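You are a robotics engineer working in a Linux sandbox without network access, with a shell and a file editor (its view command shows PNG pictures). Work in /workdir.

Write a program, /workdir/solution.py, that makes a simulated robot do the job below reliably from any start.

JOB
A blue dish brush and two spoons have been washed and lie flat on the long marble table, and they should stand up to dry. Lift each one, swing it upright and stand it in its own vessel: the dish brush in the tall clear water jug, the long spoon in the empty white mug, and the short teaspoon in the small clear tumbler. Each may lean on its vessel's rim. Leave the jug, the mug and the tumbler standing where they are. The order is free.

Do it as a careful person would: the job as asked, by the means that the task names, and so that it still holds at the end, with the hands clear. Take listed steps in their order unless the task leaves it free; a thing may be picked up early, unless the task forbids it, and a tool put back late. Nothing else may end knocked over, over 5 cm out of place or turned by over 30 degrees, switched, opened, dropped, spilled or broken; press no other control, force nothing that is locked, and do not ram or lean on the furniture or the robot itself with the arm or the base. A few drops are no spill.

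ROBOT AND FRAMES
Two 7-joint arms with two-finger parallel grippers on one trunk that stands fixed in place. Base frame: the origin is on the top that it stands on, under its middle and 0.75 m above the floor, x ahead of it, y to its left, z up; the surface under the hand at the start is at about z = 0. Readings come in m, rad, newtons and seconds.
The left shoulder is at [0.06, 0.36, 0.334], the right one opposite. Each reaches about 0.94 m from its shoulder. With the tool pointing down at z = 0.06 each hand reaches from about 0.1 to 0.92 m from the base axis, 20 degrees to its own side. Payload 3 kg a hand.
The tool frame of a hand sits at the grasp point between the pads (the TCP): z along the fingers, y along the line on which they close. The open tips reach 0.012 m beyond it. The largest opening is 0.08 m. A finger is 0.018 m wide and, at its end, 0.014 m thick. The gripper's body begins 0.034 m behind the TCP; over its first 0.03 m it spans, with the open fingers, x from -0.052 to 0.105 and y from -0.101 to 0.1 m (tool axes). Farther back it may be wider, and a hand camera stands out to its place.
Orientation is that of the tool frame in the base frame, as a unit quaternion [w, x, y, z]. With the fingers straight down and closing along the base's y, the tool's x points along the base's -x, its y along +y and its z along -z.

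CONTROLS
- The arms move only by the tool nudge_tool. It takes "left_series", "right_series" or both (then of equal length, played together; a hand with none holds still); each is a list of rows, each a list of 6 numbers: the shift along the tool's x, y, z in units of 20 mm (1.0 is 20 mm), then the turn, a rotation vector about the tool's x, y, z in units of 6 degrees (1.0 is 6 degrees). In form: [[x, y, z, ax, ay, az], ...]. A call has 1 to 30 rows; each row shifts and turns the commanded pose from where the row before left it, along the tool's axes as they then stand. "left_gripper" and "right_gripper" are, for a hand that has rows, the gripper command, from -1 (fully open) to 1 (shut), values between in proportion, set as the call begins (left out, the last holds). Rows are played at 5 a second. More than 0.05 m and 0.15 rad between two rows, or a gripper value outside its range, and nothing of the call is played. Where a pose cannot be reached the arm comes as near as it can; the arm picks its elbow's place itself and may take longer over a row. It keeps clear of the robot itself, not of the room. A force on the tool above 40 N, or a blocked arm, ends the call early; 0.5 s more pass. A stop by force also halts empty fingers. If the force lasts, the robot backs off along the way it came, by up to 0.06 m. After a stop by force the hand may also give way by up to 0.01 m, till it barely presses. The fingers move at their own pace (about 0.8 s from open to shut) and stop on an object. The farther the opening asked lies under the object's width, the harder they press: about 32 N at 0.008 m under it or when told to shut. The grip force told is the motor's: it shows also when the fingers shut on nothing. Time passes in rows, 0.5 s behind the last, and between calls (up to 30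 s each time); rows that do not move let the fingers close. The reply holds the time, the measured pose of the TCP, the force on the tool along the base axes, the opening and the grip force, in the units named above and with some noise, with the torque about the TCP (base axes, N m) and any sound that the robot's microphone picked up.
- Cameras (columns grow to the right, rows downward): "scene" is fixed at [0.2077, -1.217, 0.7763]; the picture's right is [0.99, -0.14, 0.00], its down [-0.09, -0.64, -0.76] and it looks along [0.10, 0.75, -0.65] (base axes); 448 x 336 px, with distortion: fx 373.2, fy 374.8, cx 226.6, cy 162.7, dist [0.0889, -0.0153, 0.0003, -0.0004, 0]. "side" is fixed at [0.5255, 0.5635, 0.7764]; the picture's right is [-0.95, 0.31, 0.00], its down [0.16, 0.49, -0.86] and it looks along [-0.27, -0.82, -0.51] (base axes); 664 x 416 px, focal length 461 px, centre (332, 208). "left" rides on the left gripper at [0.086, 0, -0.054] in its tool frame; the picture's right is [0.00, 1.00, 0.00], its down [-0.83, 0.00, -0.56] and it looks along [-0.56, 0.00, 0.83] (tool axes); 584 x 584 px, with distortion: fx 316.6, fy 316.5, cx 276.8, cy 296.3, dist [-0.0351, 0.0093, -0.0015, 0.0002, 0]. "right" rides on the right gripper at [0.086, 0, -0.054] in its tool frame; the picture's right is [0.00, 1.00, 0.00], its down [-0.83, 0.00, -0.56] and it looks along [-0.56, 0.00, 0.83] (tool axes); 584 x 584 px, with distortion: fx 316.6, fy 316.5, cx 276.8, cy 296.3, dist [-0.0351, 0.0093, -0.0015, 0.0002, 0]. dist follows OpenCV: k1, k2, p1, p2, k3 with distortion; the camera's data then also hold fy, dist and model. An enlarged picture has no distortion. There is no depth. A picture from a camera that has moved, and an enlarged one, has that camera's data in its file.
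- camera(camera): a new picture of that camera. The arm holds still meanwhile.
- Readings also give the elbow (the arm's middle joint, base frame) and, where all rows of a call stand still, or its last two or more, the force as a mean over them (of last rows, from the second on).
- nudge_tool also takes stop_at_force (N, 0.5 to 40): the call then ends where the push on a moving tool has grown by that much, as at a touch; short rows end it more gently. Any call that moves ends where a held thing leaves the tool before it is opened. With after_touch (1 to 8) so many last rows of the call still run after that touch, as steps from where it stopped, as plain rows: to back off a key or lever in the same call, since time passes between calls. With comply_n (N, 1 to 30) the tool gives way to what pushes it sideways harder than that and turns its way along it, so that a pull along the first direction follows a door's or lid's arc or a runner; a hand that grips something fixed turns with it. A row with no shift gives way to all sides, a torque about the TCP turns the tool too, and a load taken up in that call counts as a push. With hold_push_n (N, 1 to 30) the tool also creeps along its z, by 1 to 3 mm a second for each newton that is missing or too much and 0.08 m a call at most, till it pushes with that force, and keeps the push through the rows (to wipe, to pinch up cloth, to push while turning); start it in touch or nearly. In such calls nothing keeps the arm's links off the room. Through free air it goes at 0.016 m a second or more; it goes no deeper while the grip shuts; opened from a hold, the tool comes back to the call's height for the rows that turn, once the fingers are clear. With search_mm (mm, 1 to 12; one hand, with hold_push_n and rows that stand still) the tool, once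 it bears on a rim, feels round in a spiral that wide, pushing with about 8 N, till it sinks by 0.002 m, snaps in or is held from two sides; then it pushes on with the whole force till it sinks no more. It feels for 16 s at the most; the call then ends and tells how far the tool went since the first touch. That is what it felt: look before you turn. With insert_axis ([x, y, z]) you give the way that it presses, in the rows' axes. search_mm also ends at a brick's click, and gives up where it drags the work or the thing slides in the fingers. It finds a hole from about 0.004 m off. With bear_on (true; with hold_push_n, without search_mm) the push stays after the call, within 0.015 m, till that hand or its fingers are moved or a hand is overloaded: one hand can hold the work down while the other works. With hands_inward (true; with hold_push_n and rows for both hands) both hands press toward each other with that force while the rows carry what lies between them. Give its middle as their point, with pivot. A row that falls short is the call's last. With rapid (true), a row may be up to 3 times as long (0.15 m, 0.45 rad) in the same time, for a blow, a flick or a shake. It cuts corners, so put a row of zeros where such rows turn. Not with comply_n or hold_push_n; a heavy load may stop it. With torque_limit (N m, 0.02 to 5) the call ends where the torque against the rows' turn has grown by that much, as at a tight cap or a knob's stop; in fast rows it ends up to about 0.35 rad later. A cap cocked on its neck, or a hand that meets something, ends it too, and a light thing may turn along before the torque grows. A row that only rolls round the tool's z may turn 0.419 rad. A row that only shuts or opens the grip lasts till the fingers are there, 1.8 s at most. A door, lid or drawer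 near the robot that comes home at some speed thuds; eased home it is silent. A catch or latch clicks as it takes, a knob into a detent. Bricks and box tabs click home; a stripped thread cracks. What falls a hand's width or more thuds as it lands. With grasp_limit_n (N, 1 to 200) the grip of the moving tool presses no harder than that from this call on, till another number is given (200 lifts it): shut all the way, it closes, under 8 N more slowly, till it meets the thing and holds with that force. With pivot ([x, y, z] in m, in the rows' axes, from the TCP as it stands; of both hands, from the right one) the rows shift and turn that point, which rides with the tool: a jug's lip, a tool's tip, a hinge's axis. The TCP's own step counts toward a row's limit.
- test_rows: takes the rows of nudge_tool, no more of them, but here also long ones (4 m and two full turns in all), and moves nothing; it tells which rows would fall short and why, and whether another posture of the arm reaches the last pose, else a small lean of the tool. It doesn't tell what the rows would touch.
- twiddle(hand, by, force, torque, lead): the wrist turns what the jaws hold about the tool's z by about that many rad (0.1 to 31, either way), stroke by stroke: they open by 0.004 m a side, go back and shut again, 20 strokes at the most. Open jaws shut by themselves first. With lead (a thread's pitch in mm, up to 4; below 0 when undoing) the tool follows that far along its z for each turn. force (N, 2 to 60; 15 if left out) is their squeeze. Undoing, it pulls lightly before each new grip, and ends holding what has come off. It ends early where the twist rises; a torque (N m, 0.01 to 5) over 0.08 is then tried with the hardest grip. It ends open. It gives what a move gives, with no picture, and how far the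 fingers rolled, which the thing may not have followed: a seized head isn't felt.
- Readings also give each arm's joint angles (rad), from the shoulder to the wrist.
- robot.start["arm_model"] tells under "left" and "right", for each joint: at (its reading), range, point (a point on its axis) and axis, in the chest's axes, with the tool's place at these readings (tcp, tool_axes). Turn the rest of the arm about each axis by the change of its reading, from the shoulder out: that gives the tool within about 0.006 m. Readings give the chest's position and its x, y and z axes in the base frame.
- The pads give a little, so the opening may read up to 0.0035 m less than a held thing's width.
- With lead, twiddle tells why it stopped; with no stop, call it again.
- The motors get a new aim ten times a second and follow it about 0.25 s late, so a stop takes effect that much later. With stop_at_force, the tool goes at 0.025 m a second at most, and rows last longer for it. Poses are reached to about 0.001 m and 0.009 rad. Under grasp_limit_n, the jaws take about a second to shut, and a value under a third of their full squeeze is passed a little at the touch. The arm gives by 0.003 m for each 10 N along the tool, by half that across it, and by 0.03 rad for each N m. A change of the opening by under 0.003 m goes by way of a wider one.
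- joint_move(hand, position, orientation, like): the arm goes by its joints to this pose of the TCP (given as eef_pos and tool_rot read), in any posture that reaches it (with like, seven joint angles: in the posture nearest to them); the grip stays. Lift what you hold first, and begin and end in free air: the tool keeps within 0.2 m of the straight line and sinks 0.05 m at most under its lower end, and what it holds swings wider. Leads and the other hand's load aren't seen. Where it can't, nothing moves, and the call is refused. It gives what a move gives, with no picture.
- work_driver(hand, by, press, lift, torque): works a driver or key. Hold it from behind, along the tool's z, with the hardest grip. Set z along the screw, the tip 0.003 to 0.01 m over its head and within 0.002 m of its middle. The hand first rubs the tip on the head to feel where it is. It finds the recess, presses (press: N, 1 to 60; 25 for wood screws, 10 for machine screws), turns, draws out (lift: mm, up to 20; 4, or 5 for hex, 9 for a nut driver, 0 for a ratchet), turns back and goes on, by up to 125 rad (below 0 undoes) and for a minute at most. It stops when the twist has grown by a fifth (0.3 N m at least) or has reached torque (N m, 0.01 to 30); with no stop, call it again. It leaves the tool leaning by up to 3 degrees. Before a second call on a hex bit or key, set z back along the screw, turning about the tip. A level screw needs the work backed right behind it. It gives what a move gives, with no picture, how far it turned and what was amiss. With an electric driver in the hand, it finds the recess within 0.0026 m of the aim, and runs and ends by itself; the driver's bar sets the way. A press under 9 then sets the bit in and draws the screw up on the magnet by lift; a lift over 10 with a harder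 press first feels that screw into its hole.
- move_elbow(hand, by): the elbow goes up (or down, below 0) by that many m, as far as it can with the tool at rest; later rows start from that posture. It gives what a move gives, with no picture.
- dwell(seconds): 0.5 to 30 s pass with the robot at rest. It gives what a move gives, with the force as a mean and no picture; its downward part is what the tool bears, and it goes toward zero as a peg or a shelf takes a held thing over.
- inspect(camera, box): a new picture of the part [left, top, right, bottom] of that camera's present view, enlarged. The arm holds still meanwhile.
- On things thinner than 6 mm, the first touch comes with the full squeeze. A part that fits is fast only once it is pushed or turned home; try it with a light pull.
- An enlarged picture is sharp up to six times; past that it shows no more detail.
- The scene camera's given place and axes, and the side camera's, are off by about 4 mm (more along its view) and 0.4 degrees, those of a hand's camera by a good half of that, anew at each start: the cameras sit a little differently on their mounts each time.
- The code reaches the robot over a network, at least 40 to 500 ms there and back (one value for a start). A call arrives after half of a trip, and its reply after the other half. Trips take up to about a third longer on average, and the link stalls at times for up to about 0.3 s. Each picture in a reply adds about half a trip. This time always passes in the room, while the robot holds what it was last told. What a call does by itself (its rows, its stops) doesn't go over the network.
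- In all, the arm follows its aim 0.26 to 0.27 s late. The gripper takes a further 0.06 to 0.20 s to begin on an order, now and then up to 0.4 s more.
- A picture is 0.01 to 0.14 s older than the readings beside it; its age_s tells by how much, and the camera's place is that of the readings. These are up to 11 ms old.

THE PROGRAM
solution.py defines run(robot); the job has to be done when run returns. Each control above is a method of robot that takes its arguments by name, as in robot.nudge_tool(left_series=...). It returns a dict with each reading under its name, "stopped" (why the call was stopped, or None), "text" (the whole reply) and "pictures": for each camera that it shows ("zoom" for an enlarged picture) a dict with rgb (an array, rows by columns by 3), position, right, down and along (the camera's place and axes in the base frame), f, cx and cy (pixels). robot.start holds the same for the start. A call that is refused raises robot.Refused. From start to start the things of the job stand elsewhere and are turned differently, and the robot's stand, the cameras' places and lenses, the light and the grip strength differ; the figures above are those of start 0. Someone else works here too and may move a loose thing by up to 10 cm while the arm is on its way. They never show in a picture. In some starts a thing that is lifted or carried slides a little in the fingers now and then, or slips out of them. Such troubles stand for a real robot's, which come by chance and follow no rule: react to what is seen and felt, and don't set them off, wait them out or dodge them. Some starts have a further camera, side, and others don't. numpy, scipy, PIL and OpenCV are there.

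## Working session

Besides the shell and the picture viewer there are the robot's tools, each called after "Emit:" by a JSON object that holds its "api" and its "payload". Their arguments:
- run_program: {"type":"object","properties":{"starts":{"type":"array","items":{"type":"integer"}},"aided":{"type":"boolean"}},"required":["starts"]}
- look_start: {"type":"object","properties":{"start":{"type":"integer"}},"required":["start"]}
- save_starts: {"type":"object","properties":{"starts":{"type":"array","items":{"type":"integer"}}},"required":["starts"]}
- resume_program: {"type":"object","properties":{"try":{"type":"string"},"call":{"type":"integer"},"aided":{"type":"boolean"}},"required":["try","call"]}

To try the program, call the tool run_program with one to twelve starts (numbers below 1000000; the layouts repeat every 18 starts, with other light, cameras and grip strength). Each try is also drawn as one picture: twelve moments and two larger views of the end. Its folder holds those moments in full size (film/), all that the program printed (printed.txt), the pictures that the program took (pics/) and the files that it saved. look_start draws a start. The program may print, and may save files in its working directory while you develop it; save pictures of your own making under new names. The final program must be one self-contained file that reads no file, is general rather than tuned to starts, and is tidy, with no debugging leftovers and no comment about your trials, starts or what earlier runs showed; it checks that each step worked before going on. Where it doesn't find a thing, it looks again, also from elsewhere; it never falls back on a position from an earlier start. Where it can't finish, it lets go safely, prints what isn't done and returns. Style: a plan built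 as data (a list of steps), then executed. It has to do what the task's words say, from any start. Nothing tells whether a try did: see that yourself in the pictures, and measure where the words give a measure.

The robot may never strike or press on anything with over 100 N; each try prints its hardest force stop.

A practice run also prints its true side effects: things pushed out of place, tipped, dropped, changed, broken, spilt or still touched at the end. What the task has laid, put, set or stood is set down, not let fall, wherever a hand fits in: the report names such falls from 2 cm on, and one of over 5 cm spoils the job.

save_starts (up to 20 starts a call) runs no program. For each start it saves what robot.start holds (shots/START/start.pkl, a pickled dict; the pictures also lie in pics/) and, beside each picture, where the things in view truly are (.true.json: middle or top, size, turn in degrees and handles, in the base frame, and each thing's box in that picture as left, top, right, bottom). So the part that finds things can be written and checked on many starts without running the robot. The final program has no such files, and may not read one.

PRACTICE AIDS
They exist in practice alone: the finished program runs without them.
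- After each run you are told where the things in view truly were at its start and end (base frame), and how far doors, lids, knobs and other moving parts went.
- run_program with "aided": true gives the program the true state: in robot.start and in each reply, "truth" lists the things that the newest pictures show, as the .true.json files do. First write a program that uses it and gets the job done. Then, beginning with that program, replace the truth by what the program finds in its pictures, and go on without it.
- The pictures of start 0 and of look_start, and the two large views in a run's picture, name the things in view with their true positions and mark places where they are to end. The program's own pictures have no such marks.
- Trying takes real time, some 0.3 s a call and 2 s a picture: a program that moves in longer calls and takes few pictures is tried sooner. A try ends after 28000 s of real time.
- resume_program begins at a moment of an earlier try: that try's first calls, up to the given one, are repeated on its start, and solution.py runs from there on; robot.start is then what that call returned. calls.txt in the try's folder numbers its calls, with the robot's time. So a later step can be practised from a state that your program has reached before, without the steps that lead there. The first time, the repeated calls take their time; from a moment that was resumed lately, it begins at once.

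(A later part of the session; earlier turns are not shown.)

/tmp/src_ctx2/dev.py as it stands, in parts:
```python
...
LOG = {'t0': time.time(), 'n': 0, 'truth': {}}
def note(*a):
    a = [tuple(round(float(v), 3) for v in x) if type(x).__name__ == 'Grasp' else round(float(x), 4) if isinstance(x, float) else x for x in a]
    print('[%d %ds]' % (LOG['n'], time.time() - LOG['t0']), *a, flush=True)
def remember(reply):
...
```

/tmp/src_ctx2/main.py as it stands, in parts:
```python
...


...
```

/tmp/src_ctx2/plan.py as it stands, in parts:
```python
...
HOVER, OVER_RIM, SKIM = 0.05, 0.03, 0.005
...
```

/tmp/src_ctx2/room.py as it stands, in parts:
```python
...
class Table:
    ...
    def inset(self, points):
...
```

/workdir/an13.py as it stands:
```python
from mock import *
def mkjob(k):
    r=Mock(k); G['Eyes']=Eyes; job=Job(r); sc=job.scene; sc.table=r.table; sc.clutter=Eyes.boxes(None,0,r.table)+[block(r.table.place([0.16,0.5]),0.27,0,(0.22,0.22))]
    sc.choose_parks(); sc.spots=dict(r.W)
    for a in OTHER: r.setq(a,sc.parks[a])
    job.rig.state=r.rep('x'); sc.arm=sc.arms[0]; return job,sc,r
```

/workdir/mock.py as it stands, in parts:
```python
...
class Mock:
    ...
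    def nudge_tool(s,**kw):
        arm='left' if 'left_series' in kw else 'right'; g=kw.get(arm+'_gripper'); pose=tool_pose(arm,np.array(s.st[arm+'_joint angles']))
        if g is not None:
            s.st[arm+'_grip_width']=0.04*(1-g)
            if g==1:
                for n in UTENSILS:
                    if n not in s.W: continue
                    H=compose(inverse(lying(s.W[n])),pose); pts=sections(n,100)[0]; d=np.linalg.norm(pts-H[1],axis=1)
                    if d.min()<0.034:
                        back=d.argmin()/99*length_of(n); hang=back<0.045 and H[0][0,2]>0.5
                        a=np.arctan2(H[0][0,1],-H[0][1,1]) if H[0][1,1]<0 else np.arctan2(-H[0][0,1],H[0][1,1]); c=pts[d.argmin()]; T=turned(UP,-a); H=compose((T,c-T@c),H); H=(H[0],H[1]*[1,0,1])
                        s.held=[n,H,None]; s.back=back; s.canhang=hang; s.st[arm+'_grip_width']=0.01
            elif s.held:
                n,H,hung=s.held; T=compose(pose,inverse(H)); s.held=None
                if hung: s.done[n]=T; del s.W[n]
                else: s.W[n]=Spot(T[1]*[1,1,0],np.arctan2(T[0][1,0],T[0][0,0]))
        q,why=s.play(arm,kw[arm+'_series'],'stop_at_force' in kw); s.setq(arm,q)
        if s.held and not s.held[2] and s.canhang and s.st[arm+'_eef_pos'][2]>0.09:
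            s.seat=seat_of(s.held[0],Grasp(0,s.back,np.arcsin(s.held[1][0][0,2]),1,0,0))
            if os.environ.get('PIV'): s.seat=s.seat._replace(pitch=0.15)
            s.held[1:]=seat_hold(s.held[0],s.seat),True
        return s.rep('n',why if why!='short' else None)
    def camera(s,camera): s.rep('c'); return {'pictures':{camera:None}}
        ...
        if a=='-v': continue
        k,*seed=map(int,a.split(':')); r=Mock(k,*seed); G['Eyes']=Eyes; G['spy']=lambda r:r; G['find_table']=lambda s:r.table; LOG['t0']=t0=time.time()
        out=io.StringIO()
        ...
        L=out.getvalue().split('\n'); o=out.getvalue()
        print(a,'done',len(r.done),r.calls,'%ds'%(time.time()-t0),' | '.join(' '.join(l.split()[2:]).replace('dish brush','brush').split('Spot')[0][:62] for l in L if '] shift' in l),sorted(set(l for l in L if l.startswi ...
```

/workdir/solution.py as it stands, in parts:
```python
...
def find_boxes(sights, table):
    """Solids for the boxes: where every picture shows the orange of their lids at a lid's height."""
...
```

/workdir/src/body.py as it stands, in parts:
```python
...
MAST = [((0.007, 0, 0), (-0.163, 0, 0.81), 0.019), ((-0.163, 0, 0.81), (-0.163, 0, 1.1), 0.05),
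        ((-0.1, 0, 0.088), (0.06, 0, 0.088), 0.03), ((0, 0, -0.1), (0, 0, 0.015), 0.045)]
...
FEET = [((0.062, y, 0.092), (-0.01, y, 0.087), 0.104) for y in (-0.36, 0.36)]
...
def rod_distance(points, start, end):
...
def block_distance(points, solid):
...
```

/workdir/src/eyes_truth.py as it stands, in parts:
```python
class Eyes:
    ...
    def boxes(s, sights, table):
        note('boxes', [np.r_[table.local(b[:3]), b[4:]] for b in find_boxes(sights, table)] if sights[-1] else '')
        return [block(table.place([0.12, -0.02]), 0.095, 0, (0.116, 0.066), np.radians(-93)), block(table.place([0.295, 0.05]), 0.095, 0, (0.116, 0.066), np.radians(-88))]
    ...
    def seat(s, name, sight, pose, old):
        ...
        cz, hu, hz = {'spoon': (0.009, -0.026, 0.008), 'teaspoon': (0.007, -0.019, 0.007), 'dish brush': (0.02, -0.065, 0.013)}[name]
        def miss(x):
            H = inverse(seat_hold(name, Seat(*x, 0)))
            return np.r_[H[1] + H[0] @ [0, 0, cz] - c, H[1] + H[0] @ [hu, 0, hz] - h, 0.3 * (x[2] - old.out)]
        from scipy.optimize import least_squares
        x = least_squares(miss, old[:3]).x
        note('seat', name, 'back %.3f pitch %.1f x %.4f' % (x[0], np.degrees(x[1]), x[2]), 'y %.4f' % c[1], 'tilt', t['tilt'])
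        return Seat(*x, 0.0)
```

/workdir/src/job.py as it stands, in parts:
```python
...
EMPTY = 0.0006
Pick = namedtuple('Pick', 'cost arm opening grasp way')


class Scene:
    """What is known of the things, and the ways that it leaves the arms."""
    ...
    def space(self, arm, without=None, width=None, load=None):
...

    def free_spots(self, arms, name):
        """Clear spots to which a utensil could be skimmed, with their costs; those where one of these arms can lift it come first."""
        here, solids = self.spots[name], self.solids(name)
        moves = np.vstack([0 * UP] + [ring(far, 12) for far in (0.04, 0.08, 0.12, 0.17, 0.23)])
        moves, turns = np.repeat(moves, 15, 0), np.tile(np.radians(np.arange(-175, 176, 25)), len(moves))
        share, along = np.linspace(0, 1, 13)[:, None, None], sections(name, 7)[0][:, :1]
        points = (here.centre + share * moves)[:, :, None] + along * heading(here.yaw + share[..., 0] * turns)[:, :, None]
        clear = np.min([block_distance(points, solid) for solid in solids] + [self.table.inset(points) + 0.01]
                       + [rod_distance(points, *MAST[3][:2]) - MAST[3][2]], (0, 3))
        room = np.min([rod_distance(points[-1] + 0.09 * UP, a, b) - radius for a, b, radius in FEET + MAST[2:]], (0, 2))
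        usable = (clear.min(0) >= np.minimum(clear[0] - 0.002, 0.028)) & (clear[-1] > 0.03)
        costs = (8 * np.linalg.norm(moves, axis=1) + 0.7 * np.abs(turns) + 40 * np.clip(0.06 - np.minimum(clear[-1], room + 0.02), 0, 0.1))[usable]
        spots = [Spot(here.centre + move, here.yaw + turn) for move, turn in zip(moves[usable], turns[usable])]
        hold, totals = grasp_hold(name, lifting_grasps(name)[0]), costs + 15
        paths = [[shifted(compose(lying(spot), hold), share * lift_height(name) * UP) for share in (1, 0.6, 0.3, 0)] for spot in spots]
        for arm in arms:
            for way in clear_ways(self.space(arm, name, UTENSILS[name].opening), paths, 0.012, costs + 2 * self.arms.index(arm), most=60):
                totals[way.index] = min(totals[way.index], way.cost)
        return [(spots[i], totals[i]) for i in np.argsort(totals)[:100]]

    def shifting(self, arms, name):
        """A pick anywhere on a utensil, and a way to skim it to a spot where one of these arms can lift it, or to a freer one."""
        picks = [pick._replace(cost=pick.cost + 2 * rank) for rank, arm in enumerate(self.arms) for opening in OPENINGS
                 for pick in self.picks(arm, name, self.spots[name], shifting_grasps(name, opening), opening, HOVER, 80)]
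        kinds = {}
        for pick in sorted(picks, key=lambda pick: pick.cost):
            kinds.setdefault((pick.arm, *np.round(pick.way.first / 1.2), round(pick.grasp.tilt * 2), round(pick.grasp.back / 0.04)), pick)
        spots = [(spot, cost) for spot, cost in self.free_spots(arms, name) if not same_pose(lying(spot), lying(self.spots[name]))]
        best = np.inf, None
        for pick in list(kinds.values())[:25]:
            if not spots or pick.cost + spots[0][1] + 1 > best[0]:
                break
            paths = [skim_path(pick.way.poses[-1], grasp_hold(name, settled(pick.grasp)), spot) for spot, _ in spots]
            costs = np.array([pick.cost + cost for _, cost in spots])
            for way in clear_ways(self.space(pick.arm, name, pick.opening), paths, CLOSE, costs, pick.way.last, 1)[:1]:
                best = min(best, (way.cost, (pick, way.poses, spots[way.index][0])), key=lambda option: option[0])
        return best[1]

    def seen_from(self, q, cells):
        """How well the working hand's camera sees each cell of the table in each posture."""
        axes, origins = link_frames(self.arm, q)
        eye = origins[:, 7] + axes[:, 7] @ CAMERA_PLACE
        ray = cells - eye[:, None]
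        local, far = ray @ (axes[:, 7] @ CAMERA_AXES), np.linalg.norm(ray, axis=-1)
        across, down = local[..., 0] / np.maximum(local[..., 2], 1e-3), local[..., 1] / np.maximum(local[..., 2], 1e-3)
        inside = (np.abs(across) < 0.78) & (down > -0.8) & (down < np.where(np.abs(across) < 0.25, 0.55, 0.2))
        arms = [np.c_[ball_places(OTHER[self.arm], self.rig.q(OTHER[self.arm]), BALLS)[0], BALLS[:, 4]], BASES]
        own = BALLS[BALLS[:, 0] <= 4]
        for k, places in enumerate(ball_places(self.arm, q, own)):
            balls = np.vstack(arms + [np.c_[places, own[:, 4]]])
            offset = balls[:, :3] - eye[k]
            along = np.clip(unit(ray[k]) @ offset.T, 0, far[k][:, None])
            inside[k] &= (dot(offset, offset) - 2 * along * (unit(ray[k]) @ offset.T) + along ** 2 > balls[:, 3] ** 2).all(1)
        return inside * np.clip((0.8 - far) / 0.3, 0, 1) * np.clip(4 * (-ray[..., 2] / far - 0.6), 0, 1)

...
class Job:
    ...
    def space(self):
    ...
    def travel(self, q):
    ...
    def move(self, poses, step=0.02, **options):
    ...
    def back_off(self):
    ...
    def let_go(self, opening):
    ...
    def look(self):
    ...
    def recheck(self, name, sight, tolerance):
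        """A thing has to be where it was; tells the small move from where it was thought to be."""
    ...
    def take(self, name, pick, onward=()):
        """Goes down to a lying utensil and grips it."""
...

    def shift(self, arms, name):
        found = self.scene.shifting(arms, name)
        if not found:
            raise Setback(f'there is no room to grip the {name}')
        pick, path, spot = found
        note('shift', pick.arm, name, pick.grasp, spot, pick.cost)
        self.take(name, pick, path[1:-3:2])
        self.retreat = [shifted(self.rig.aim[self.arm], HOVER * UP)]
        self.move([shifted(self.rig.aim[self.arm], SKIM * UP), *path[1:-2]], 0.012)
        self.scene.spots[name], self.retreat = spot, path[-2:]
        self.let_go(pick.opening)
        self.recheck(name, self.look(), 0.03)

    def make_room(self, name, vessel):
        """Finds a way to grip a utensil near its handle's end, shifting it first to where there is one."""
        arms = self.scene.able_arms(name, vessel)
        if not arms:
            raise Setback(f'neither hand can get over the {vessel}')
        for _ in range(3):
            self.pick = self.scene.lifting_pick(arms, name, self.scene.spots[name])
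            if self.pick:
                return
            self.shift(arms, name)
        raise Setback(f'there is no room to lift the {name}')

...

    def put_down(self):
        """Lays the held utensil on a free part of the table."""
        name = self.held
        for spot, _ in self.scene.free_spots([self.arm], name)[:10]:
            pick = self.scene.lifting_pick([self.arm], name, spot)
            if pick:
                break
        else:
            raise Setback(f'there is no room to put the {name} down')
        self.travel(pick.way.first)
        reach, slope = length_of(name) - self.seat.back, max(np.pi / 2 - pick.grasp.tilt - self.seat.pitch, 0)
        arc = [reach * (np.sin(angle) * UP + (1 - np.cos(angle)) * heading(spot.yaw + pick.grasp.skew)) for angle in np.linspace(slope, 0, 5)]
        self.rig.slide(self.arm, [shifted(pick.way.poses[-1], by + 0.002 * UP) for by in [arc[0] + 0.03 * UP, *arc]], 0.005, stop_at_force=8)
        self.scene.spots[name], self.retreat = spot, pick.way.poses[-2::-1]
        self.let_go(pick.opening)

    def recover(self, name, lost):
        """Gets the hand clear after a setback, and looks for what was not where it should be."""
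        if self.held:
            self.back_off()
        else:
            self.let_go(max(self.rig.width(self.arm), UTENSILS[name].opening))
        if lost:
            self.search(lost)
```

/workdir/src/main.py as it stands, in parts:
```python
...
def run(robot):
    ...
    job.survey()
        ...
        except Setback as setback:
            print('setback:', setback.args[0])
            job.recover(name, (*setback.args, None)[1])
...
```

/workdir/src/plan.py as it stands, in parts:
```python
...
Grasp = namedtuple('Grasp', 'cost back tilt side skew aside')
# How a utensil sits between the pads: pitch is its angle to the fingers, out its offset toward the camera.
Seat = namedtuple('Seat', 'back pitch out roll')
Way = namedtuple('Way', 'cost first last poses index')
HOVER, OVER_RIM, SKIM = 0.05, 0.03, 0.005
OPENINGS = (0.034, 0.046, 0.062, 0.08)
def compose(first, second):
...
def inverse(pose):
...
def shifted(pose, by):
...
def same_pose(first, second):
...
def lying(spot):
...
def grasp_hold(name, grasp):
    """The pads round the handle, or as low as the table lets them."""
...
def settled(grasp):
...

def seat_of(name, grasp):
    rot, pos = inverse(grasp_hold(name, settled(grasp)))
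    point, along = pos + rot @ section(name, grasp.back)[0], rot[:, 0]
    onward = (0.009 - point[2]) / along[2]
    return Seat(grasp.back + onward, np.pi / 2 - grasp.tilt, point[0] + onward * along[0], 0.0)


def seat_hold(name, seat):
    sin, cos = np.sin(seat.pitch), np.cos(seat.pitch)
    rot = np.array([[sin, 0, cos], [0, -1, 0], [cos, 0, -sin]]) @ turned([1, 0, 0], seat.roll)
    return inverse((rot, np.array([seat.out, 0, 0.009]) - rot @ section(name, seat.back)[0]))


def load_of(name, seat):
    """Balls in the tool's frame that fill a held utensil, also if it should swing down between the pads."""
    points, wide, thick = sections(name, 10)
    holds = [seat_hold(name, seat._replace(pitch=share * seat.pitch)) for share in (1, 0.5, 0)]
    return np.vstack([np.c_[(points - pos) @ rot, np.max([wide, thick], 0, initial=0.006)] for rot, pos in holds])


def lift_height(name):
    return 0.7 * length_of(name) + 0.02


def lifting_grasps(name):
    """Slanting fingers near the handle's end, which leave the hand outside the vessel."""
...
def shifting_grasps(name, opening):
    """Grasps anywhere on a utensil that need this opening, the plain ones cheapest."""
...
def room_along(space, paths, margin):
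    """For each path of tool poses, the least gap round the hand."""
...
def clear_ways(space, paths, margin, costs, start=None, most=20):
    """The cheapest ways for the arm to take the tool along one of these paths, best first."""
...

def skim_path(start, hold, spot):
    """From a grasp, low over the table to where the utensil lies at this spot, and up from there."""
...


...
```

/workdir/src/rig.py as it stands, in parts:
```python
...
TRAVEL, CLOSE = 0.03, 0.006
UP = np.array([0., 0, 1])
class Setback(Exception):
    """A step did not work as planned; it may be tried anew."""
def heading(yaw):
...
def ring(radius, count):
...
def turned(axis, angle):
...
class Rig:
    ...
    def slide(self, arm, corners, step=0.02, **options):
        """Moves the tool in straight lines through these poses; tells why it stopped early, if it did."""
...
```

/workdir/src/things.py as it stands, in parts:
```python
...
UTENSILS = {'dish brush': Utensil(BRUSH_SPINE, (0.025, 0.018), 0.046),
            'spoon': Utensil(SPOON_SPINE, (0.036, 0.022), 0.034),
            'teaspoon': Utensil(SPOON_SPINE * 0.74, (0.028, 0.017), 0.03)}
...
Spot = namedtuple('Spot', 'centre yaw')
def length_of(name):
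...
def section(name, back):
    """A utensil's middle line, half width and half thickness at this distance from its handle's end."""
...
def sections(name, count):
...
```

```bash
cd /workdir; pkill -f mock.py; cat > an14.py <<'E'
from an13 import *
job,sc,r=mkjob(2); del sc.spots['spoon']; name='dish brush'
print(sc.spots[name]); sp=sc.free_spots(['left'],name)
for s,c in sp[:8]: print(s,c)
picks=[p for arm in sc.arms for o in OPENINGS for p in sc.picks(arm,name,sc.spots[name],shifting_grasps(name,o),o,HOVER,80)]
for arm in sc.arms:
  for p in sorted([p for p in picks if p.arm==arm],key=lambda p:p.cost)[:5]:
    paths=[skim_path(p.way.poses[-1],grasp_hold(name,settled(p.grasp)),s) for s,c in sp if c<15]
    print(p.arm,round(p.cost,1),np.array(p.grasp),p.way.last,room_along(sc.space(arm,name,p.opening),paths,CLOSE)[:8] if paths else '')
E
python3 an14.py & timeout 100 python3 -X faulthandler -c "
import faulthandler,sys,runpy; faulthandler.dump_traceback_later(90); sys.argv=['mock.py','-v','3']; runpy.run_path('mock.py',run_name='__main__')" 2>&1 | cut -c1-200 | tail -32; wait
```

```text
Spot(centre=array([-0.19 ,  0.306,  0.   ]), yaw=np.float64(1.6406094968746698))
Spot(centre=array([-0.19 ,  0.426,  0.   ]), yaw=np.float64(1.2042771838760875)) 4.355184513541415
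Spot(centre=array([0.009, 0.191, 0.   ]), yaw=np.float64(2.9496064358704173)) 6.307872837412226
Spot(centre=array([-0.19 ,  0.306,  0.   ]), yaw=np.float64(1.6406094968746698)) 15.0
Spot(centre=array([-0.17 ,  0.271,  0.   ]), yaw=np.float64(1.6406094968746698)) 15.32
Spot(centre=array([-0.17 ,  0.341,  0.   ]), yaw=np.float64(1.6406094968746698)) 15.344538009261042
Spot(centre=array([-0.19 ,  0.266,  0.   ]), yaw=np.float64(1.6406094968746698)) 15.414288951827551
Spot(centre=array([-0.21 ,  0.341,  0.   ]), yaw=np.float64(1.2042771838760875)) 15.625432619099008
Spot(centre=array([-0.15 ,  0.306,  0.   ]), yaw=np.float64(2.076941809873252)) 15.625432619099008
left 3.8 [1.08 0.05 0.   1.   0.   0.  ] [-1.868  1.036 -1.133  2.858  1.831  0.938  0.092] [-0.028 -0.018]
left 3.8 [ 0.78   0.099  0.349 -1.     0.     0.   ] [-2.297 -1.15  -2.066  2.859 -1.555  0.858 -1.17 ] [-0.027 -0.034]
left 3.9 [ 1.33   0.05   0.175 -1.     0.     0.   ] [-2.187 -0.908 -2.085  2.821 -1.598  0.696 -1.109] [-0.02  -0.011]
left 4.0 [ 1.58   0.05  -0.349  1.     0.     0.   ] [-2.517  0.603 -0.54   2.637  2.431 -0.068 -0.636] [-0.032 -0.033]
left 4.1 [1.105 0.099 0.576 1.    0.    0.   ] [-2.185  0.918 -1.217  2.79   1.583  1.417 -0.073] [-0.03  -0.027]
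right 2.0 [ 0.68   0.074 -0.    -1.     0.     0.   ] [-0.545 -1.033  2.398  1.65   0.901  0.836 -0.187] [-0.026 -0.03 ]
right 2.4 [ 0.93   0.074  0.175 -1.     0.     0.   ] [-0.316 -1.186  2.181  1.738  1.292  0.779 -0.365] [-0.033 -0.024]
right 2.4 [ 1.08  0.05 -0.   -1.    0.    0.  ] [-0.523 -0.971  2.432  1.754  0.885  0.768 -0.193] [-0.028 -0.018]
right 2.5 [ 0.78   0.099  0.349 -1.     0.     0.   ] [-0.462 -1.062  2.404  1.74   1.192  0.434 -0.382] [-0.027 -0.034]
right 2.5 [ 1.33   0.05  -0.175 -1.     0.     0.   ] [-0.523 -1.079  2.329  1.6    0.914  1.074 -0.181] [-0.035 -0.025]
  File "<string>", line 242 in gap
  File "<string>", line 636 in clear_ways
  File "<string>", line 899 in picks
  File "<string>", line 943 in shifting
  File "<string>", line 1132 in shift
  File "<string>", line 1153 in make_room
  File "<string>", line 1252 in run
  File "mock.py", line 73 in <module>
  File "<frozen runpy>", line 88 in _run_code
  File "<frozen runpy>", line 98 in _run_module_code
  File "<frozen runpy>", line 294 in run_path
  File "<string>", line 2 in <module>
[0 93s] shift left teaspoon (0.37, 0.07, 0.175, 1.0, 0.0, 0.0) Spot(centre=array([ 0.159, -0.165,  0.   ]), yaw=np.float64(2.8797932657941177)) 3.5733
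[0 94s] width 0.01 None
[0 94s] -- lift teaspoon
[0 94s] lift right teaspoon (0.0, 0.028, 0.785, 1.0, 0.0, 0.0) 2.1427
[0 94s] width 0.01 None
[0 94s] -- bring teaspoon
[0 95s] place 2.0621 [ 2.089 -0.621 -1.176  2.613 -0.471  0.89  -1.405]
[0 95s] -- lower teaspoon
[0 95s] floor -0.0003
[0 95s] -- release teaspoon
[0 95s] -- make_room dish brush
[0 96s] -- lift dish brush
[0 96s] lift right dish brush (0.0, 0.025, 0.785, 1.0, 0.0, 0.0) 3.1834
[0 96s] width 0.01 None
[0 96s] -- bring dish brush
[0 96s] place 3.5881 [ 0.759 -0.952 -0.598  2.354 -0.282  1.716 -1.935]
[0 97s] -- lower dish brush
[0 97s] floor -0.0003
[0 97s] -- release dish brush
3 done 3 {'j': 94, 'c': 48, 'n': 122} 97s  [] 
```

```bash
cd /workdir; python3 - <<'E'
def sub(f,a,b,cnt=1):
    s=open(f).read(); assert a in s,(f,a); open(f,'w').write(s.replace(a,b,cnt))
def between(f,a,b,new):
    s=open(f).read(); i=s.index(a); j=s.index(b,i) if b else len(s); open(f,'w').write(s[:i]+new+s[j:])
sub('src/plan.py','''# How a utensil sits between the pads: pitch is its angle to the fingers, out its offset toward the camera.
Seat = namedtuple('Seat', 'back pitch out roll')''','''# How a utensil sits between the pads: the pivot, in the tool's frame, lies this far back from the handle's end;
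# pitch is its angle to the fingers, roll its turn about itself.
Seat = namedtuple('Seat', 'back pitch roll pivot')''')
between('src/plan.py','def seat_of(','def lift_height','''def seat_of(name, grasp):
    rot, pos = inverse(grasp_hold(name, settled(grasp)))
    return Seat(grasp.back, grasp.side * (np.pi / 2 - grasp.tilt), np.pi * (grasp.side < 0), pos + rot @ section(name, grasp.back)[0])


def seat_hold(name, seat):
    sin, cos = np.sin(seat.pitch), np.cos(seat.pitch)
    rot = np.array([[sin, 0, cos], [0, -1, 0], [cos, 0, -sin]]) @ turned([1, 0, 0], seat.roll)
    return inverse((rot, seat.pivot - rot @ section(name, seat.back)[0]))


def balanced(name, back):
    return 0.35 < back / length_of(name) < 0.65


def load_of(name, seat):
    """Balls in the tool's frame that fill a held utensil, also if it should swing down between the pads."""
    points, wide, thick = sections(name, 10)
    holds = [seat_hold(name, seat._replace(pitch=share * seat.pitch)) for share in ([1] if balanced(name, seat.back) else [1, 0.5, 0])]
    return np.vstack([np.c_[(points - pos) @ rot, np.max([wide, thick], 0, initial=0.006)] for rot, pos in holds])


''')
sub('src/plan.py','''def skim_path(''','''def plumb_path(name, grasp, spot, height):
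    """Straight down from this height to a grasp on a utensil that lies at this spot."""
    pose = compose(lying(spot), grasp_hold(name, settled(grasp)))
    return [shifted(pose, share * height * UP) for share in (1, 0.6, 0.3, 0)]


def skim_path(''')
between('src/job.py','    def free_spots(','    def seen_from(','''    def free_spots(self, arms, name):
        """Clear spots round a utensil; those where one of these arms could lift it are the cheapest."""
        here, solids = self.spots[name], self.solids(name)
        moves = np.vstack([0 * UP] + [ring(far, 12 if far < 0.15 else 20) for far in (0.04, 0.08, 0.12, 0.17, 0.23, 0.31)])
        moves, turns = np.repeat(moves, 15, 0), np.tile(np.radians(np.arange(-175, 176, 25)), len(moves))
        share, along = np.linspace(0, 1, 13)[:, None, None], sections(name, 7)[0][:, :1]
        points = (here.centre + share * moves)[:, :, None] + along * heading(here.yaw + share[..., 0] * turns)[:, :, None]
        clear = np.min([block_distance(points, solid) for solid in solids] + [self.table.inset(points) + 0.01]
                       + [rod_distance(points, *MAST[3][:2]) - MAST[3][2]], (0, 3))
        room = np.min([rod_distance(points[-1] + 0.09 * UP, a, b) - radius for a, b, radius in FEET + MAST[2:]], (0, 2))
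        usable = np.flatnonzero((clear[-1] > 0.03) & (room > -0.01))
        costs = 8 * np.linalg.norm(moves, axis=1) + 0.7 * np.abs(turns) + 40 * np.clip(0.06 - np.minimum(clear[-1], room + 0.02), 0, 0.1)
        skims = clear.min(0) >= np.minimum(clear[0] - 0.002, 0.028)
        goals = [Goal(costs[i] + 3 * (not skims[i]), Spot(here.centre + moves[i], here.yaw + turns[i]), skims[i]) for i in usable]
        paths = [plumb_path(name, lifting_grasps(name)[0], goal.spot, lift_height(name)) for goal in goals]
        costs = np.array([goal.cost for goal in goals])
        totals = costs + 20
        for arm in arms:
            for way in clear_ways(self.space(arm, name, UTENSILS[name].opening), paths, 0.012, costs + 2 * self.arms.index(arm), most=80):
                totals[way.index] = min(totals[way.index], way.cost)
        return [goals[i]._replace(cost=totals[i]) for i in np.argsort(totals)[:150]]

    def layings(self, arm, name, grasp, goals, height):
        """Ways for an arm that holds a utensil in this grasp to lay it at one of these goals."""
        paths = [plumb_path(name, grasp, goal.spot, height) for goal in goals]
        return clear_ways(self.space(arm, name, UTENSILS[name].opening), paths, CLOSE, np.array([goal.cost for goal in goals]), most=1)

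    def shifting(self, arms, name):
        """A pick anywhere on a utensil, and a way to take it to a better spot: skimming the table if it can be."""
        picks = [pick._replace(cost=pick.cost + 2 * rank) for rank, arm in enumerate(self.arms) for opening in OPENINGS
                 for pick in self.picks(arm, name, self.spots[name], shifting_grasps(name, opening), opening, HOVER, 80)]
        kinds = {}
        for pick in sorted(picks, key=lambda pick: pick.cost):
            kinds.setdefault((pick.arm, *np.round(pick.way.first / 1.2), round(pick.grasp.tilt * 2), round(pick.grasp.back / 0.04)), pick)
        goals = [goal for goal in self.free_spots(arms, name) if not same_pose(lying(goal.spot), lying(self.spots[name]))]
        near, options = [goal for goal in goals if goal.skims], []
        for pick in list(kinds.values())[:25] if goals else []:
            if any(shift.cost < pick.cost + goals[0].cost + 1 for shift in options):
                break
            paths = [skim_path(pick.way.poses[-1], grasp_hold(name, settled(pick.grasp)), goal.spot) for goal in near]
            ways = clear_ways(self.space(pick.arm, name, pick.opening), paths, CLOSE, np.array([goal.cost for goal in near]), pick.way.last, 1)
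            options += [Shift(pick.cost + way.cost, pick, way, near[way.index].spot, True) for way in ways]
            if balanced(name, pick.grasp.back):
                ways = self.layings(pick.arm, name, pick.grasp, goals, 1.5 * HOVER)
                options += [Shift(pick.cost + way.cost + 4, pick, way, goals[way.index].spot, False) for way in ways]
        return min(options, key=lambda shift: shift.cost, default=None)

''')
sub('src/job.py',"Pick = namedtuple('Pick', 'cost arm opening grasp way')\n","Pick = namedtuple('Pick', 'cost arm opening grasp way')\nGoal = namedtuple('Goal', 'cost spot skims')\nShift = namedtuple('Shift', 'cost pick way spot skims')\n")
between('src/job.py','    def shift(self','    def make_room','''    def lay(self, way, spot, slope=0.0):
        """Lays the held utensil at a spot; where it slopes, its low end first."""
        name, rest = self.held, way.poses[-1]
        self.travel(way.first)
        reach = length_of(name) - self.seat.back
        arc = [reach * (np.sin(angle) * UP + (1 - np.cos(angle)) * heading(spot.yaw)) for angle in np.linspace(slope, 0, 5)]
        self.rig.slide(self.arm, [shifted(rest, by + 0.002 * UP) for by in [arc[0] + 0.03 * UP, *arc]], 0.005, stop_at_force=8)
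        self.scene.spots[name], self.retreat = spot, way.poses[-2::-1]
        self.let_go(UTENSILS[name].opening)

    def shift(self, arms, name):
        shift = self.scene.shifting(arms, name)
        if not shift:
            raise Setback(f'there is no room to grip the {name}')
        note('shift', shift.pick.arm, name, shift.pick.grasp, 'skim' if shift.skims else 'HIGH', shift.spot, shift.cost)
        path = shift.way.poses
        self.take(name, shift.pick, path[1:-3:2] if shift.skims else [])
        if shift.skims:
            self.retreat = [shifted(self.rig.aim[self.arm], HOVER * UP)]
            self.move([shifted(self.rig.aim[self.arm], SKIM * UP), *path[1:-2]], 0.012)
            self.scene.spots[name], self.retreat = shift.spot, path[-2:]
            self.let_go(shift.pick.opening)
        else:
            self.held, self.seat = name, seat_of(name, shift.pick.grasp)
            self.back_off()
            self.lay(shift.way, shift.spot)
        self.recheck(name, self.look(), 0.03)

''')
between('src/job.py','    def put_down(self','    def recover','''    def put_down(self):
        """Lays the held utensil on a free part of the table."""
        name, (back, pitch, *_) = self.held, self.seat
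        side = 1 if pitch > -np.pi / 4 else -1
        grasp = Grasp(0, back, min(np.pi / 2 - side * pitch, np.pi / 4), side, 0.0, 0.0)
        goals = self.scene.free_spots([self.arm], name)
        ways = self.scene.layings(self.arm, name, grasp, goals, 1.5 * HOVER if balanced(name, back) else lift_height(name))
        if not ways:
            raise Setback(f'there is no room to put the {name} down')
        self.lay(ways[0], goals[ways[0].index].spot, np.pi / 2 - grasp.tilt - side * pitch)

''')
between('src/eyes_truth.py','        def miss(x):',None,'''        def miss(x):
            H = inverse(seat_hold(name, Seat(x[0], x[1], 0, old.pivot + [x[2], 0, 0])))
            return np.r_[H[1] + H[0] @ [0, 0, cz] - c, H[1] + H[0] @ [hu, 0, hz] - h, 0.3 * x[2]]
        from scipy.optimize import least_squares
        x = least_squares(miss, [old.back, old.pitch, 0]).x
        note('seat', name, 'back %.3f pitch %.1f x %.4f' % (x[0], np.degrees(x[1]), x[2]), 'y %.4f' % c[1], 'tilt', t['tilt'])
        return Seat(x[0], x[1], 0.0, old.pivot + [x[2], 0, 0])
''')
sub('mock.py',"hang=back<0.045 and H[0][0,2]>0.5","hang=0.015<back<0.04 and 0.6<H[0][0,2]<0.8")
sub('mock.py',"' '.join(l.split()[2:]).replace('dish brush','brush').split('Spot')[0][:62]","' '.join(l.split()[3:]).replace('dish brush','brush').split('Spot')[0][:72]")
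E
(timeout 570 python3 mock.py 0 1 2 3 4 5 6 7 8 > /tmp/m1.txt 2>&1 &) ; timeout 570 python3 mock.py 9 10 11 12 13 14 15 16 17 > /tmp/m2.txt 2>&1 ; sleep 100; cat /tmp/m1.txt /tmp/m2.txt | sed -E 's/\([-0-9., ]*\) //g' | cut -c1-330
```

```text
0 done 3 {'j': 75, 'c': 33, 'n': 76} 46s left teaspoon skim  | right spoon skim  | right brush skim  [] 
1 done 3 {'j': 75, 'c': 30, 'n': 67} 24s right brush skim  | left teaspoon skim  ['setback: there is no room to grip the teaspoon'] 
2 done 2 {'j': 74, 'c': 24, 'n': 56} 48s left spoon skim  | left brush HIGH  ['NOT DONE teaspoon', 'setback: there is no room to grip the teaspoon'] 
3 done 3 {'j': 83, 'c': 33, 'n': 77} 50s right teaspoon HIGH  | right spoon skim  | right brush HIGH  [] 
4 done 3 {'j': 76, 'c': 30, 'n': 66} 30s right spoon skim  | left brush skim  [] 
5 done 3 {'j': 80, 'c': 33, 'n': 75} 41s right teaspoon skim  | right spoon skim  | left brush skim  [] 
6 done 3 {'j': 69, 'c': 30, 'n': 66} 25s left spoon skim  | right brush skim  [] 
7 done 3 {'j': 54, 'c': 27, 'n': 57} 16s right spoon skim  [] 
8 done 3 {'j': 68, 'c': 33, 'n': 75} 39s left teaspoon skim  | right spoon skim  | right brush skim  [] 
9 done 3 {'j': 52, 'c': 30, 'n': 66} 17s left teaspoon skim  | left brush skim  [] 
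10 done 3 {'j': 106, 'c': 30, 'n': 67} 48s left teaspoon HIGH  | left spoon skim  [] 
11 done 3 {'j': 96, 'c': 27, 'n': 58} 26s right spoon HIGH  [] 
12 done 3 {'j': 85, 'c': 36, 'n': 84} 53s right teaspoon skim  | right teaspoon skim  | right spoon skim  | right brush skim  [] 
13 done 3 {'j': 79, 'c': 27, 'n': 58} 24s left spoon skim  [] 
14 done 3 {'j': 74, 'c': 30, 'n': 66} 32s right teaspoon skim  | left spoon skim  [] 
15 done 3 {'j': 92, 'c': 33, 'n': 75} 39s left teaspoon skim  | left spoon skim  | right brush skim  [] 
16 done 3 {'j': 56, 'c': 24, 'n': 48} 8s  [] 
17 done 3 {'j': 69, 'c': 30, 'n': 66} 25s right spoon skim  | right brush skim  [] 
```

```bash
cd /workdir; python3 - <<'E'
def sub(f,a,b,cnt=1):
    s=open(f).read(); assert a in s,(f,a); open(f,'w').write(s.replace(a,b,cnt))
sub('src/dev.py',"    print('[%d %ds]' % (LOG['n'], time.time() - LOG['t0']), *a, flush=True)","    print('[%d %ds]' % (LOG['n'], time.time() - LOG['t0']), *a, flush=True, file=None if LOG.get('loud') else open('notes.txt', 'a'))")
sub('mock.py',"LOG['t0']=t0=time.time()","LOG['t0']=t0=time.time(); LOG['loud']=1")
sub('src/main.py',"print('setback:', setback.args[0])","print('setback:', setback.args[0]); note('SETBACK', setback.args[0])")
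sub('src/eyes_truth.py',"find_boxes(sights, table)] if sights[-1] else '')","find_boxes(sights, table)].__len__())")
E
./build.sh kin cam body rig things plan room sight dev eyes_truth job main; python3 -c "import ast;ast.parse(open('/workdir/solution.py').read())"
```

```text
(no output)
```

Emit:
{"api": "run_program", "payload": {"starts": [18,19,21,27], "aided": true}}

```text
start 18: the program crashed; ended at 93 s after 50 calls; force stops 0; side effects: none; picture: runs/017_start18/film.png
truly, at the start (base frame, m): dish brush middle [0.211, -0.695, 0.02], turned -42.0 degrees; water jug middle [0.461, -0.672, 0.105], turned 49.0 degrees; spoon middle [0.222, -0.05, 0.009], turned 9.0 degrees; mug middle [0.609, -0.465, 0.048], turned 72.0 degrees; teaspoon middle [0.167, -0.152, 0.007], turned 26.0 degrees; tumbler middle [0.413, -0.396, 0.046], turned -134.0 degrees; bamboo lid middle [0.585, -0.03, 0.085], turned -88.0 degrees; bamboo lid middle [0.41, -0.1, 0.085], turned -93.0 degrees; tissue middle [0.406, -0.1, 0.068]
truly, at the end (base frame, m): dish brush middle [0.211, -0.695, 0.02], turned -42.0 degrees; water jug middle [0.461, -0.672, 0.105], turned 49.0 degrees; spoon middle [0.222, -0.05, 0.009], turned 9.0 degrees; mug middle [0.609, -0.465, 0.048], turned 72.0 degrees; teaspoon middle [0.218, -0.214, 0.007], turned -53.0 degrees; tumbler middle [0.413, -0.396, 0.046], turned -134.0 degrees; tissue middle [0.406, -0.1, 0.068]; bamboo lid middle [0.41, -0.1, 0.085], turned -93.0 degrees; tissue box middle [0.41, -0.1, 0.041], turned -93.0 degrees; microfibre cloth middle [0.293, 0.145, 0.007]; bamboo lid middle [0.585, -0.03, 0.085], turned -88.0 degrees; tissue box middle [0.585, -0.03, 0.041], turned -88.0 degrees
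setback: the left hand did not get through: fell short
Traceback (most recent call last):
  File "solution.py", line 1295, in run
    step(job, name, vessel)
    ~~~~^^^^^^^^^^^^^^^^^^^
  File "solution.py", line 1202, in make_room
    self.shift(arms, name)
    ~~~~~~~~~~^^^^^^^^^^^^
  File "solution.py", line 1184, in shift
    self.move([shifted(self.rig.aim[self.arm], SKIM * UP), *path[1:-2]], 0.012)
    ~~~~~~~~~^^^^^^^^^^^^^^^^^^^^^^^^^^^^^^^^^^^^^^^^^^^^^^^^^^^^^^^^^^^^^^^^^^
  File "solution.py", line 1058, in move
    raise Setback(f'the {self.arm} hand did not get through: {stopped}')
<run_path>.Setback: the left hand did not get through: fell short

During handling of the above exception, another exception occurred:

Traceback (most recent call last):
  File "solution.py", line 1298, in run
    job.recover(name, (*setback.args, None)[1])
    ~~~~~~~~~~~^^^^^^^^^^^^^^^^^^^^^^^^^^^^^^^^
  File "solution.py", line 1277, in recover
    self.let_go(max(self.rig.width(self.arm), UTENSILS[name].opening))
    ~~~~~~~~~~~^^^^^^^^^^^^^^^^^^^^^^^^^^^^^^^^^^^^^^^^^^^^^^^^^^^^^^^
  File "solution.py", line 1085, in let_go
    self.back_off()
    ~~~~~~~~~~~~~^^
  File "solution.py", line 1080, in back_off
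    self.move(poses, 0.015)
    ~~~~~~~~~^^^^^^^^^^^^^^
  File "solution.py", line 1058, in move
    raise Setback(f'the {self.arm} hand did not get through: {stopped}')
<run_path>.Setback: the left hand did not get through: fell short

start 19: the program ran to its end; ended at 548 s after 290 calls; force stops 0; side effects: none; picture: runs/017_start19/film.png
truly, at the start (base frame, m): dish brush middle [0.141, -0.559, 0.02], turned -116.0 degrees; water jug middle [0.588, -0.756, 0.105], turned -164.0 degrees; spoon middle [0.085, -0.131, 0.009], turned 163.0 degrees; mug middle [0.611, -0.503, 0.048], turned -41.0 degrees; teaspoon middle [0.054, -0.277, 0.007], turned -176.0 degrees; tumbler middle [0.431, -0.384, 0.046], turned 12.0 degrees
truly, at the end (base frame, m): dish brush middle [0.147, -0.658, 0.02], turned -173.0 degrees; water jug middle [0.588, -0.756, 0.105], turned -164.0 degrees; spoon middle [0.616, -0.472, 0.083], turned -133.0 degrees; mug middle [0.611, -0.503, 0.048], turned -41.0 degrees; teaspoon middle [0.054, -0.277, 0.007], turned -176.0 degrees; tumbler middle [0.431, -0.384, 0.046], turned 12.0 degrees
setback: there is no room to grip the teaspoon
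setback: the right arm does not keep to its way
setback: the fingers came down on something beside the dish brush
setback: there is no room to grip the teaspoon
setback: the spoon slipped out of the fingers
setback: the fingers came down on something beside the dish brush
setback: there is no room to grip the teaspoon
setback: the spoon slipped out of the fingers
setback: the fingers came down on something beside the dish brush
setback: there is no room to grip the teaspoon
setback: the fingers came down on something beside the dish brush
setback: the left hand cannot reach the teaspoon that way
NOT DONE teaspoon
setback: the dish brush slipped out of the fingers
NOT DONE dish brush

start 21: the program crashed; ended at 339 s after 167 calls; force stops 0; side effects: none; picture: runs/017_start21/film.png
truly, at the start (base frame, m): dish brush middle [0.243, -0.19, 0.02], turned 19.0 degrees; water jug middle [0.383, -0.389, 0.105], turned 1.0 degrees; spoon middle [0.148, 0.179, 0.009], turned 113.0 degrees; mug middle [0.598, -0.259, 0.048], turned 163.0 degrees; teaspoon middle [0.05, -0.136, 0.007], turned 90.0 degrees; tumbler middle [0.268, -0.014, 0.046], turned -67.0 degrees
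truly, at the end (base frame, m): dish brush middle [0.377, -0.411, 0.126], turned 133.0 degrees; water jug middle [0.383, -0.389, 0.105], turned 1.0 degrees; spoon middle [0.132, 0.184, 0.009], turned 175.0 degrees; mug middle [0.598, -0.259, 0.048], turned 163.0 degrees; teaspoon middle [0.324, 0.11, 0.008], turned -105.0 degrees; tumbler middle [0.21, -0.001, 0.046], turned -66.0 degrees; bamboo lid middle [0.41, 0.2, 0.085], turned -93.0 degrees; tissue middle [0.407, 0.2, 0.068]
setback: the teaspoon is not where it was
setback: the right hand did not get through: stopped in row 21 (right hand): the held thing left the tool; the commanded pose is now the measured one
setback: stopped (right hand): the held thing left the tool; the commanded pose is now the measured one
Traceback (most recent call last):
  File "solution.py", line 1295, in run
    step(job, name, vessel)
    ~~~~^^^^^^^^^^^^^^^^^^^
  File "solution.py", line 1224, in bring
    self.travel(way.first)
    ~~~~~~~~~~~^^^^^^^^^^^
  File "solution.py", line 1052, in travel
    self.rig.travel(self.space(), q, self.check_grip)
    ~~~~~~~~~~~~~~~^^^^^^^^^^^^^^^^^^^^^^^^^^^^^^^^^^
  File "solution.py", line 438, in travel
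    self.hop(arm, q)
    ~~~~~~~~^^^^^^^^
  File "solution.py", line 427, in hop
    raise Setback(self.state['stopped'])
<run_path>.Setback: stopped (right hand): the held thing left the tool; the commanded pose is now the measured one

During handling of the above exception, another exception occurred:

Traceback (most recent call last):
  File "solution.py", line 1300, in run
    job.put_down()
    ~~~~~~~~~~~~^^
  File "solution.py", line 1270, in put_down
    self.lay(ways[0], goals[ways[0].index].spot, np.pi / 2 - grasp.tilt - side * pitch)
    ~~~~~~~~^^^^^^^^^^^^^^^^^^^^^^^^^^^^^^^^^^^^^^^^^^^^^^^^^^^^^^^^^^^^^^^^^^^^^^^^^^^
  File "solution.py", line 1168, in lay
    self.travel(way.first)
    ~~~~~~~~~~~^^^^^^^^^^^
  File "solution.py", line 1052, in travel
    self.rig.travel(self.space(), q, self.check_grip)
    ~~~~~~~~~~~~~~~^^^^^^^^^^^^^^^^^^^^^^^^^^^^^^^^^^
  File "solution.py", line 439, in travel
    check()
    ~~~~~^^
  File "solution.py", line 1063, in check_grip
    raise Setback(f'the {name} slipped out of the fingers', name)
<run_path>.Setback: ('the teaspoon slipped out of the fingers', 'teaspoon')

start 27: the program ran to its end; ended at 411 s after 268 calls; force stops 0; side effects: none; picture: runs/017_start27/film.png
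truly, at the start (base frame, m): dish brush middle [-0.132, 0.705, 0.02], turned 21.0 degrees; water jug middle [-0.535, 0.703, 0.105], turned -15.0 degrees; spoon middle [-0.005, 0.185, 0.009], turned 33.0 degrees; mug middle [-0.586, 0.548, 0.048], turned 94.0 degrees; teaspoon middle [-0.044, 0.425, 0.007], turned 77.0 degrees; tumbler middle [-0.28, 0.503, 0.046], turned 178.0 degrees
truly, at the end (base frame, m): dish brush middle [-0.535, 0.728, 0.127], turned -144.0 degrees; water jug middle [-0.535, 0.703, 0.105], turned -15.0 degrees; spoon middle [-0.579, 0.558, 0.093], turned -103.0 degrees; mug middle [-0.586, 0.548, 0.048], turned 94.0 degrees; teaspoon middle [-0.046, 0.397, 0.007], turned 80.0 degrees; tumbler middle [-0.28, 0.503, 0.046], turned 178.0 degrees; bamboo lid middle [-0.36, 0.15, 0.085], turned 87.0 degrees; tissue middle [-0.357, 0.15, 0.068]
setback: the fingers came down on something beside the teaspoon
setback: the spoon is not where it was
setback: the dish brush slipped out of the fingers
setback: the fingers shut beside the teaspoon
setback: no clear way for the left arm
setback: the left hand did not get through: fell short
setback: there is no room to grip the teaspoon
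setback: the spoon slipped out of the fingers
setback: there is no room to grip the teaspoon
setback: there is no room to grip the teaspoon
NOT DONE teaspoon
```

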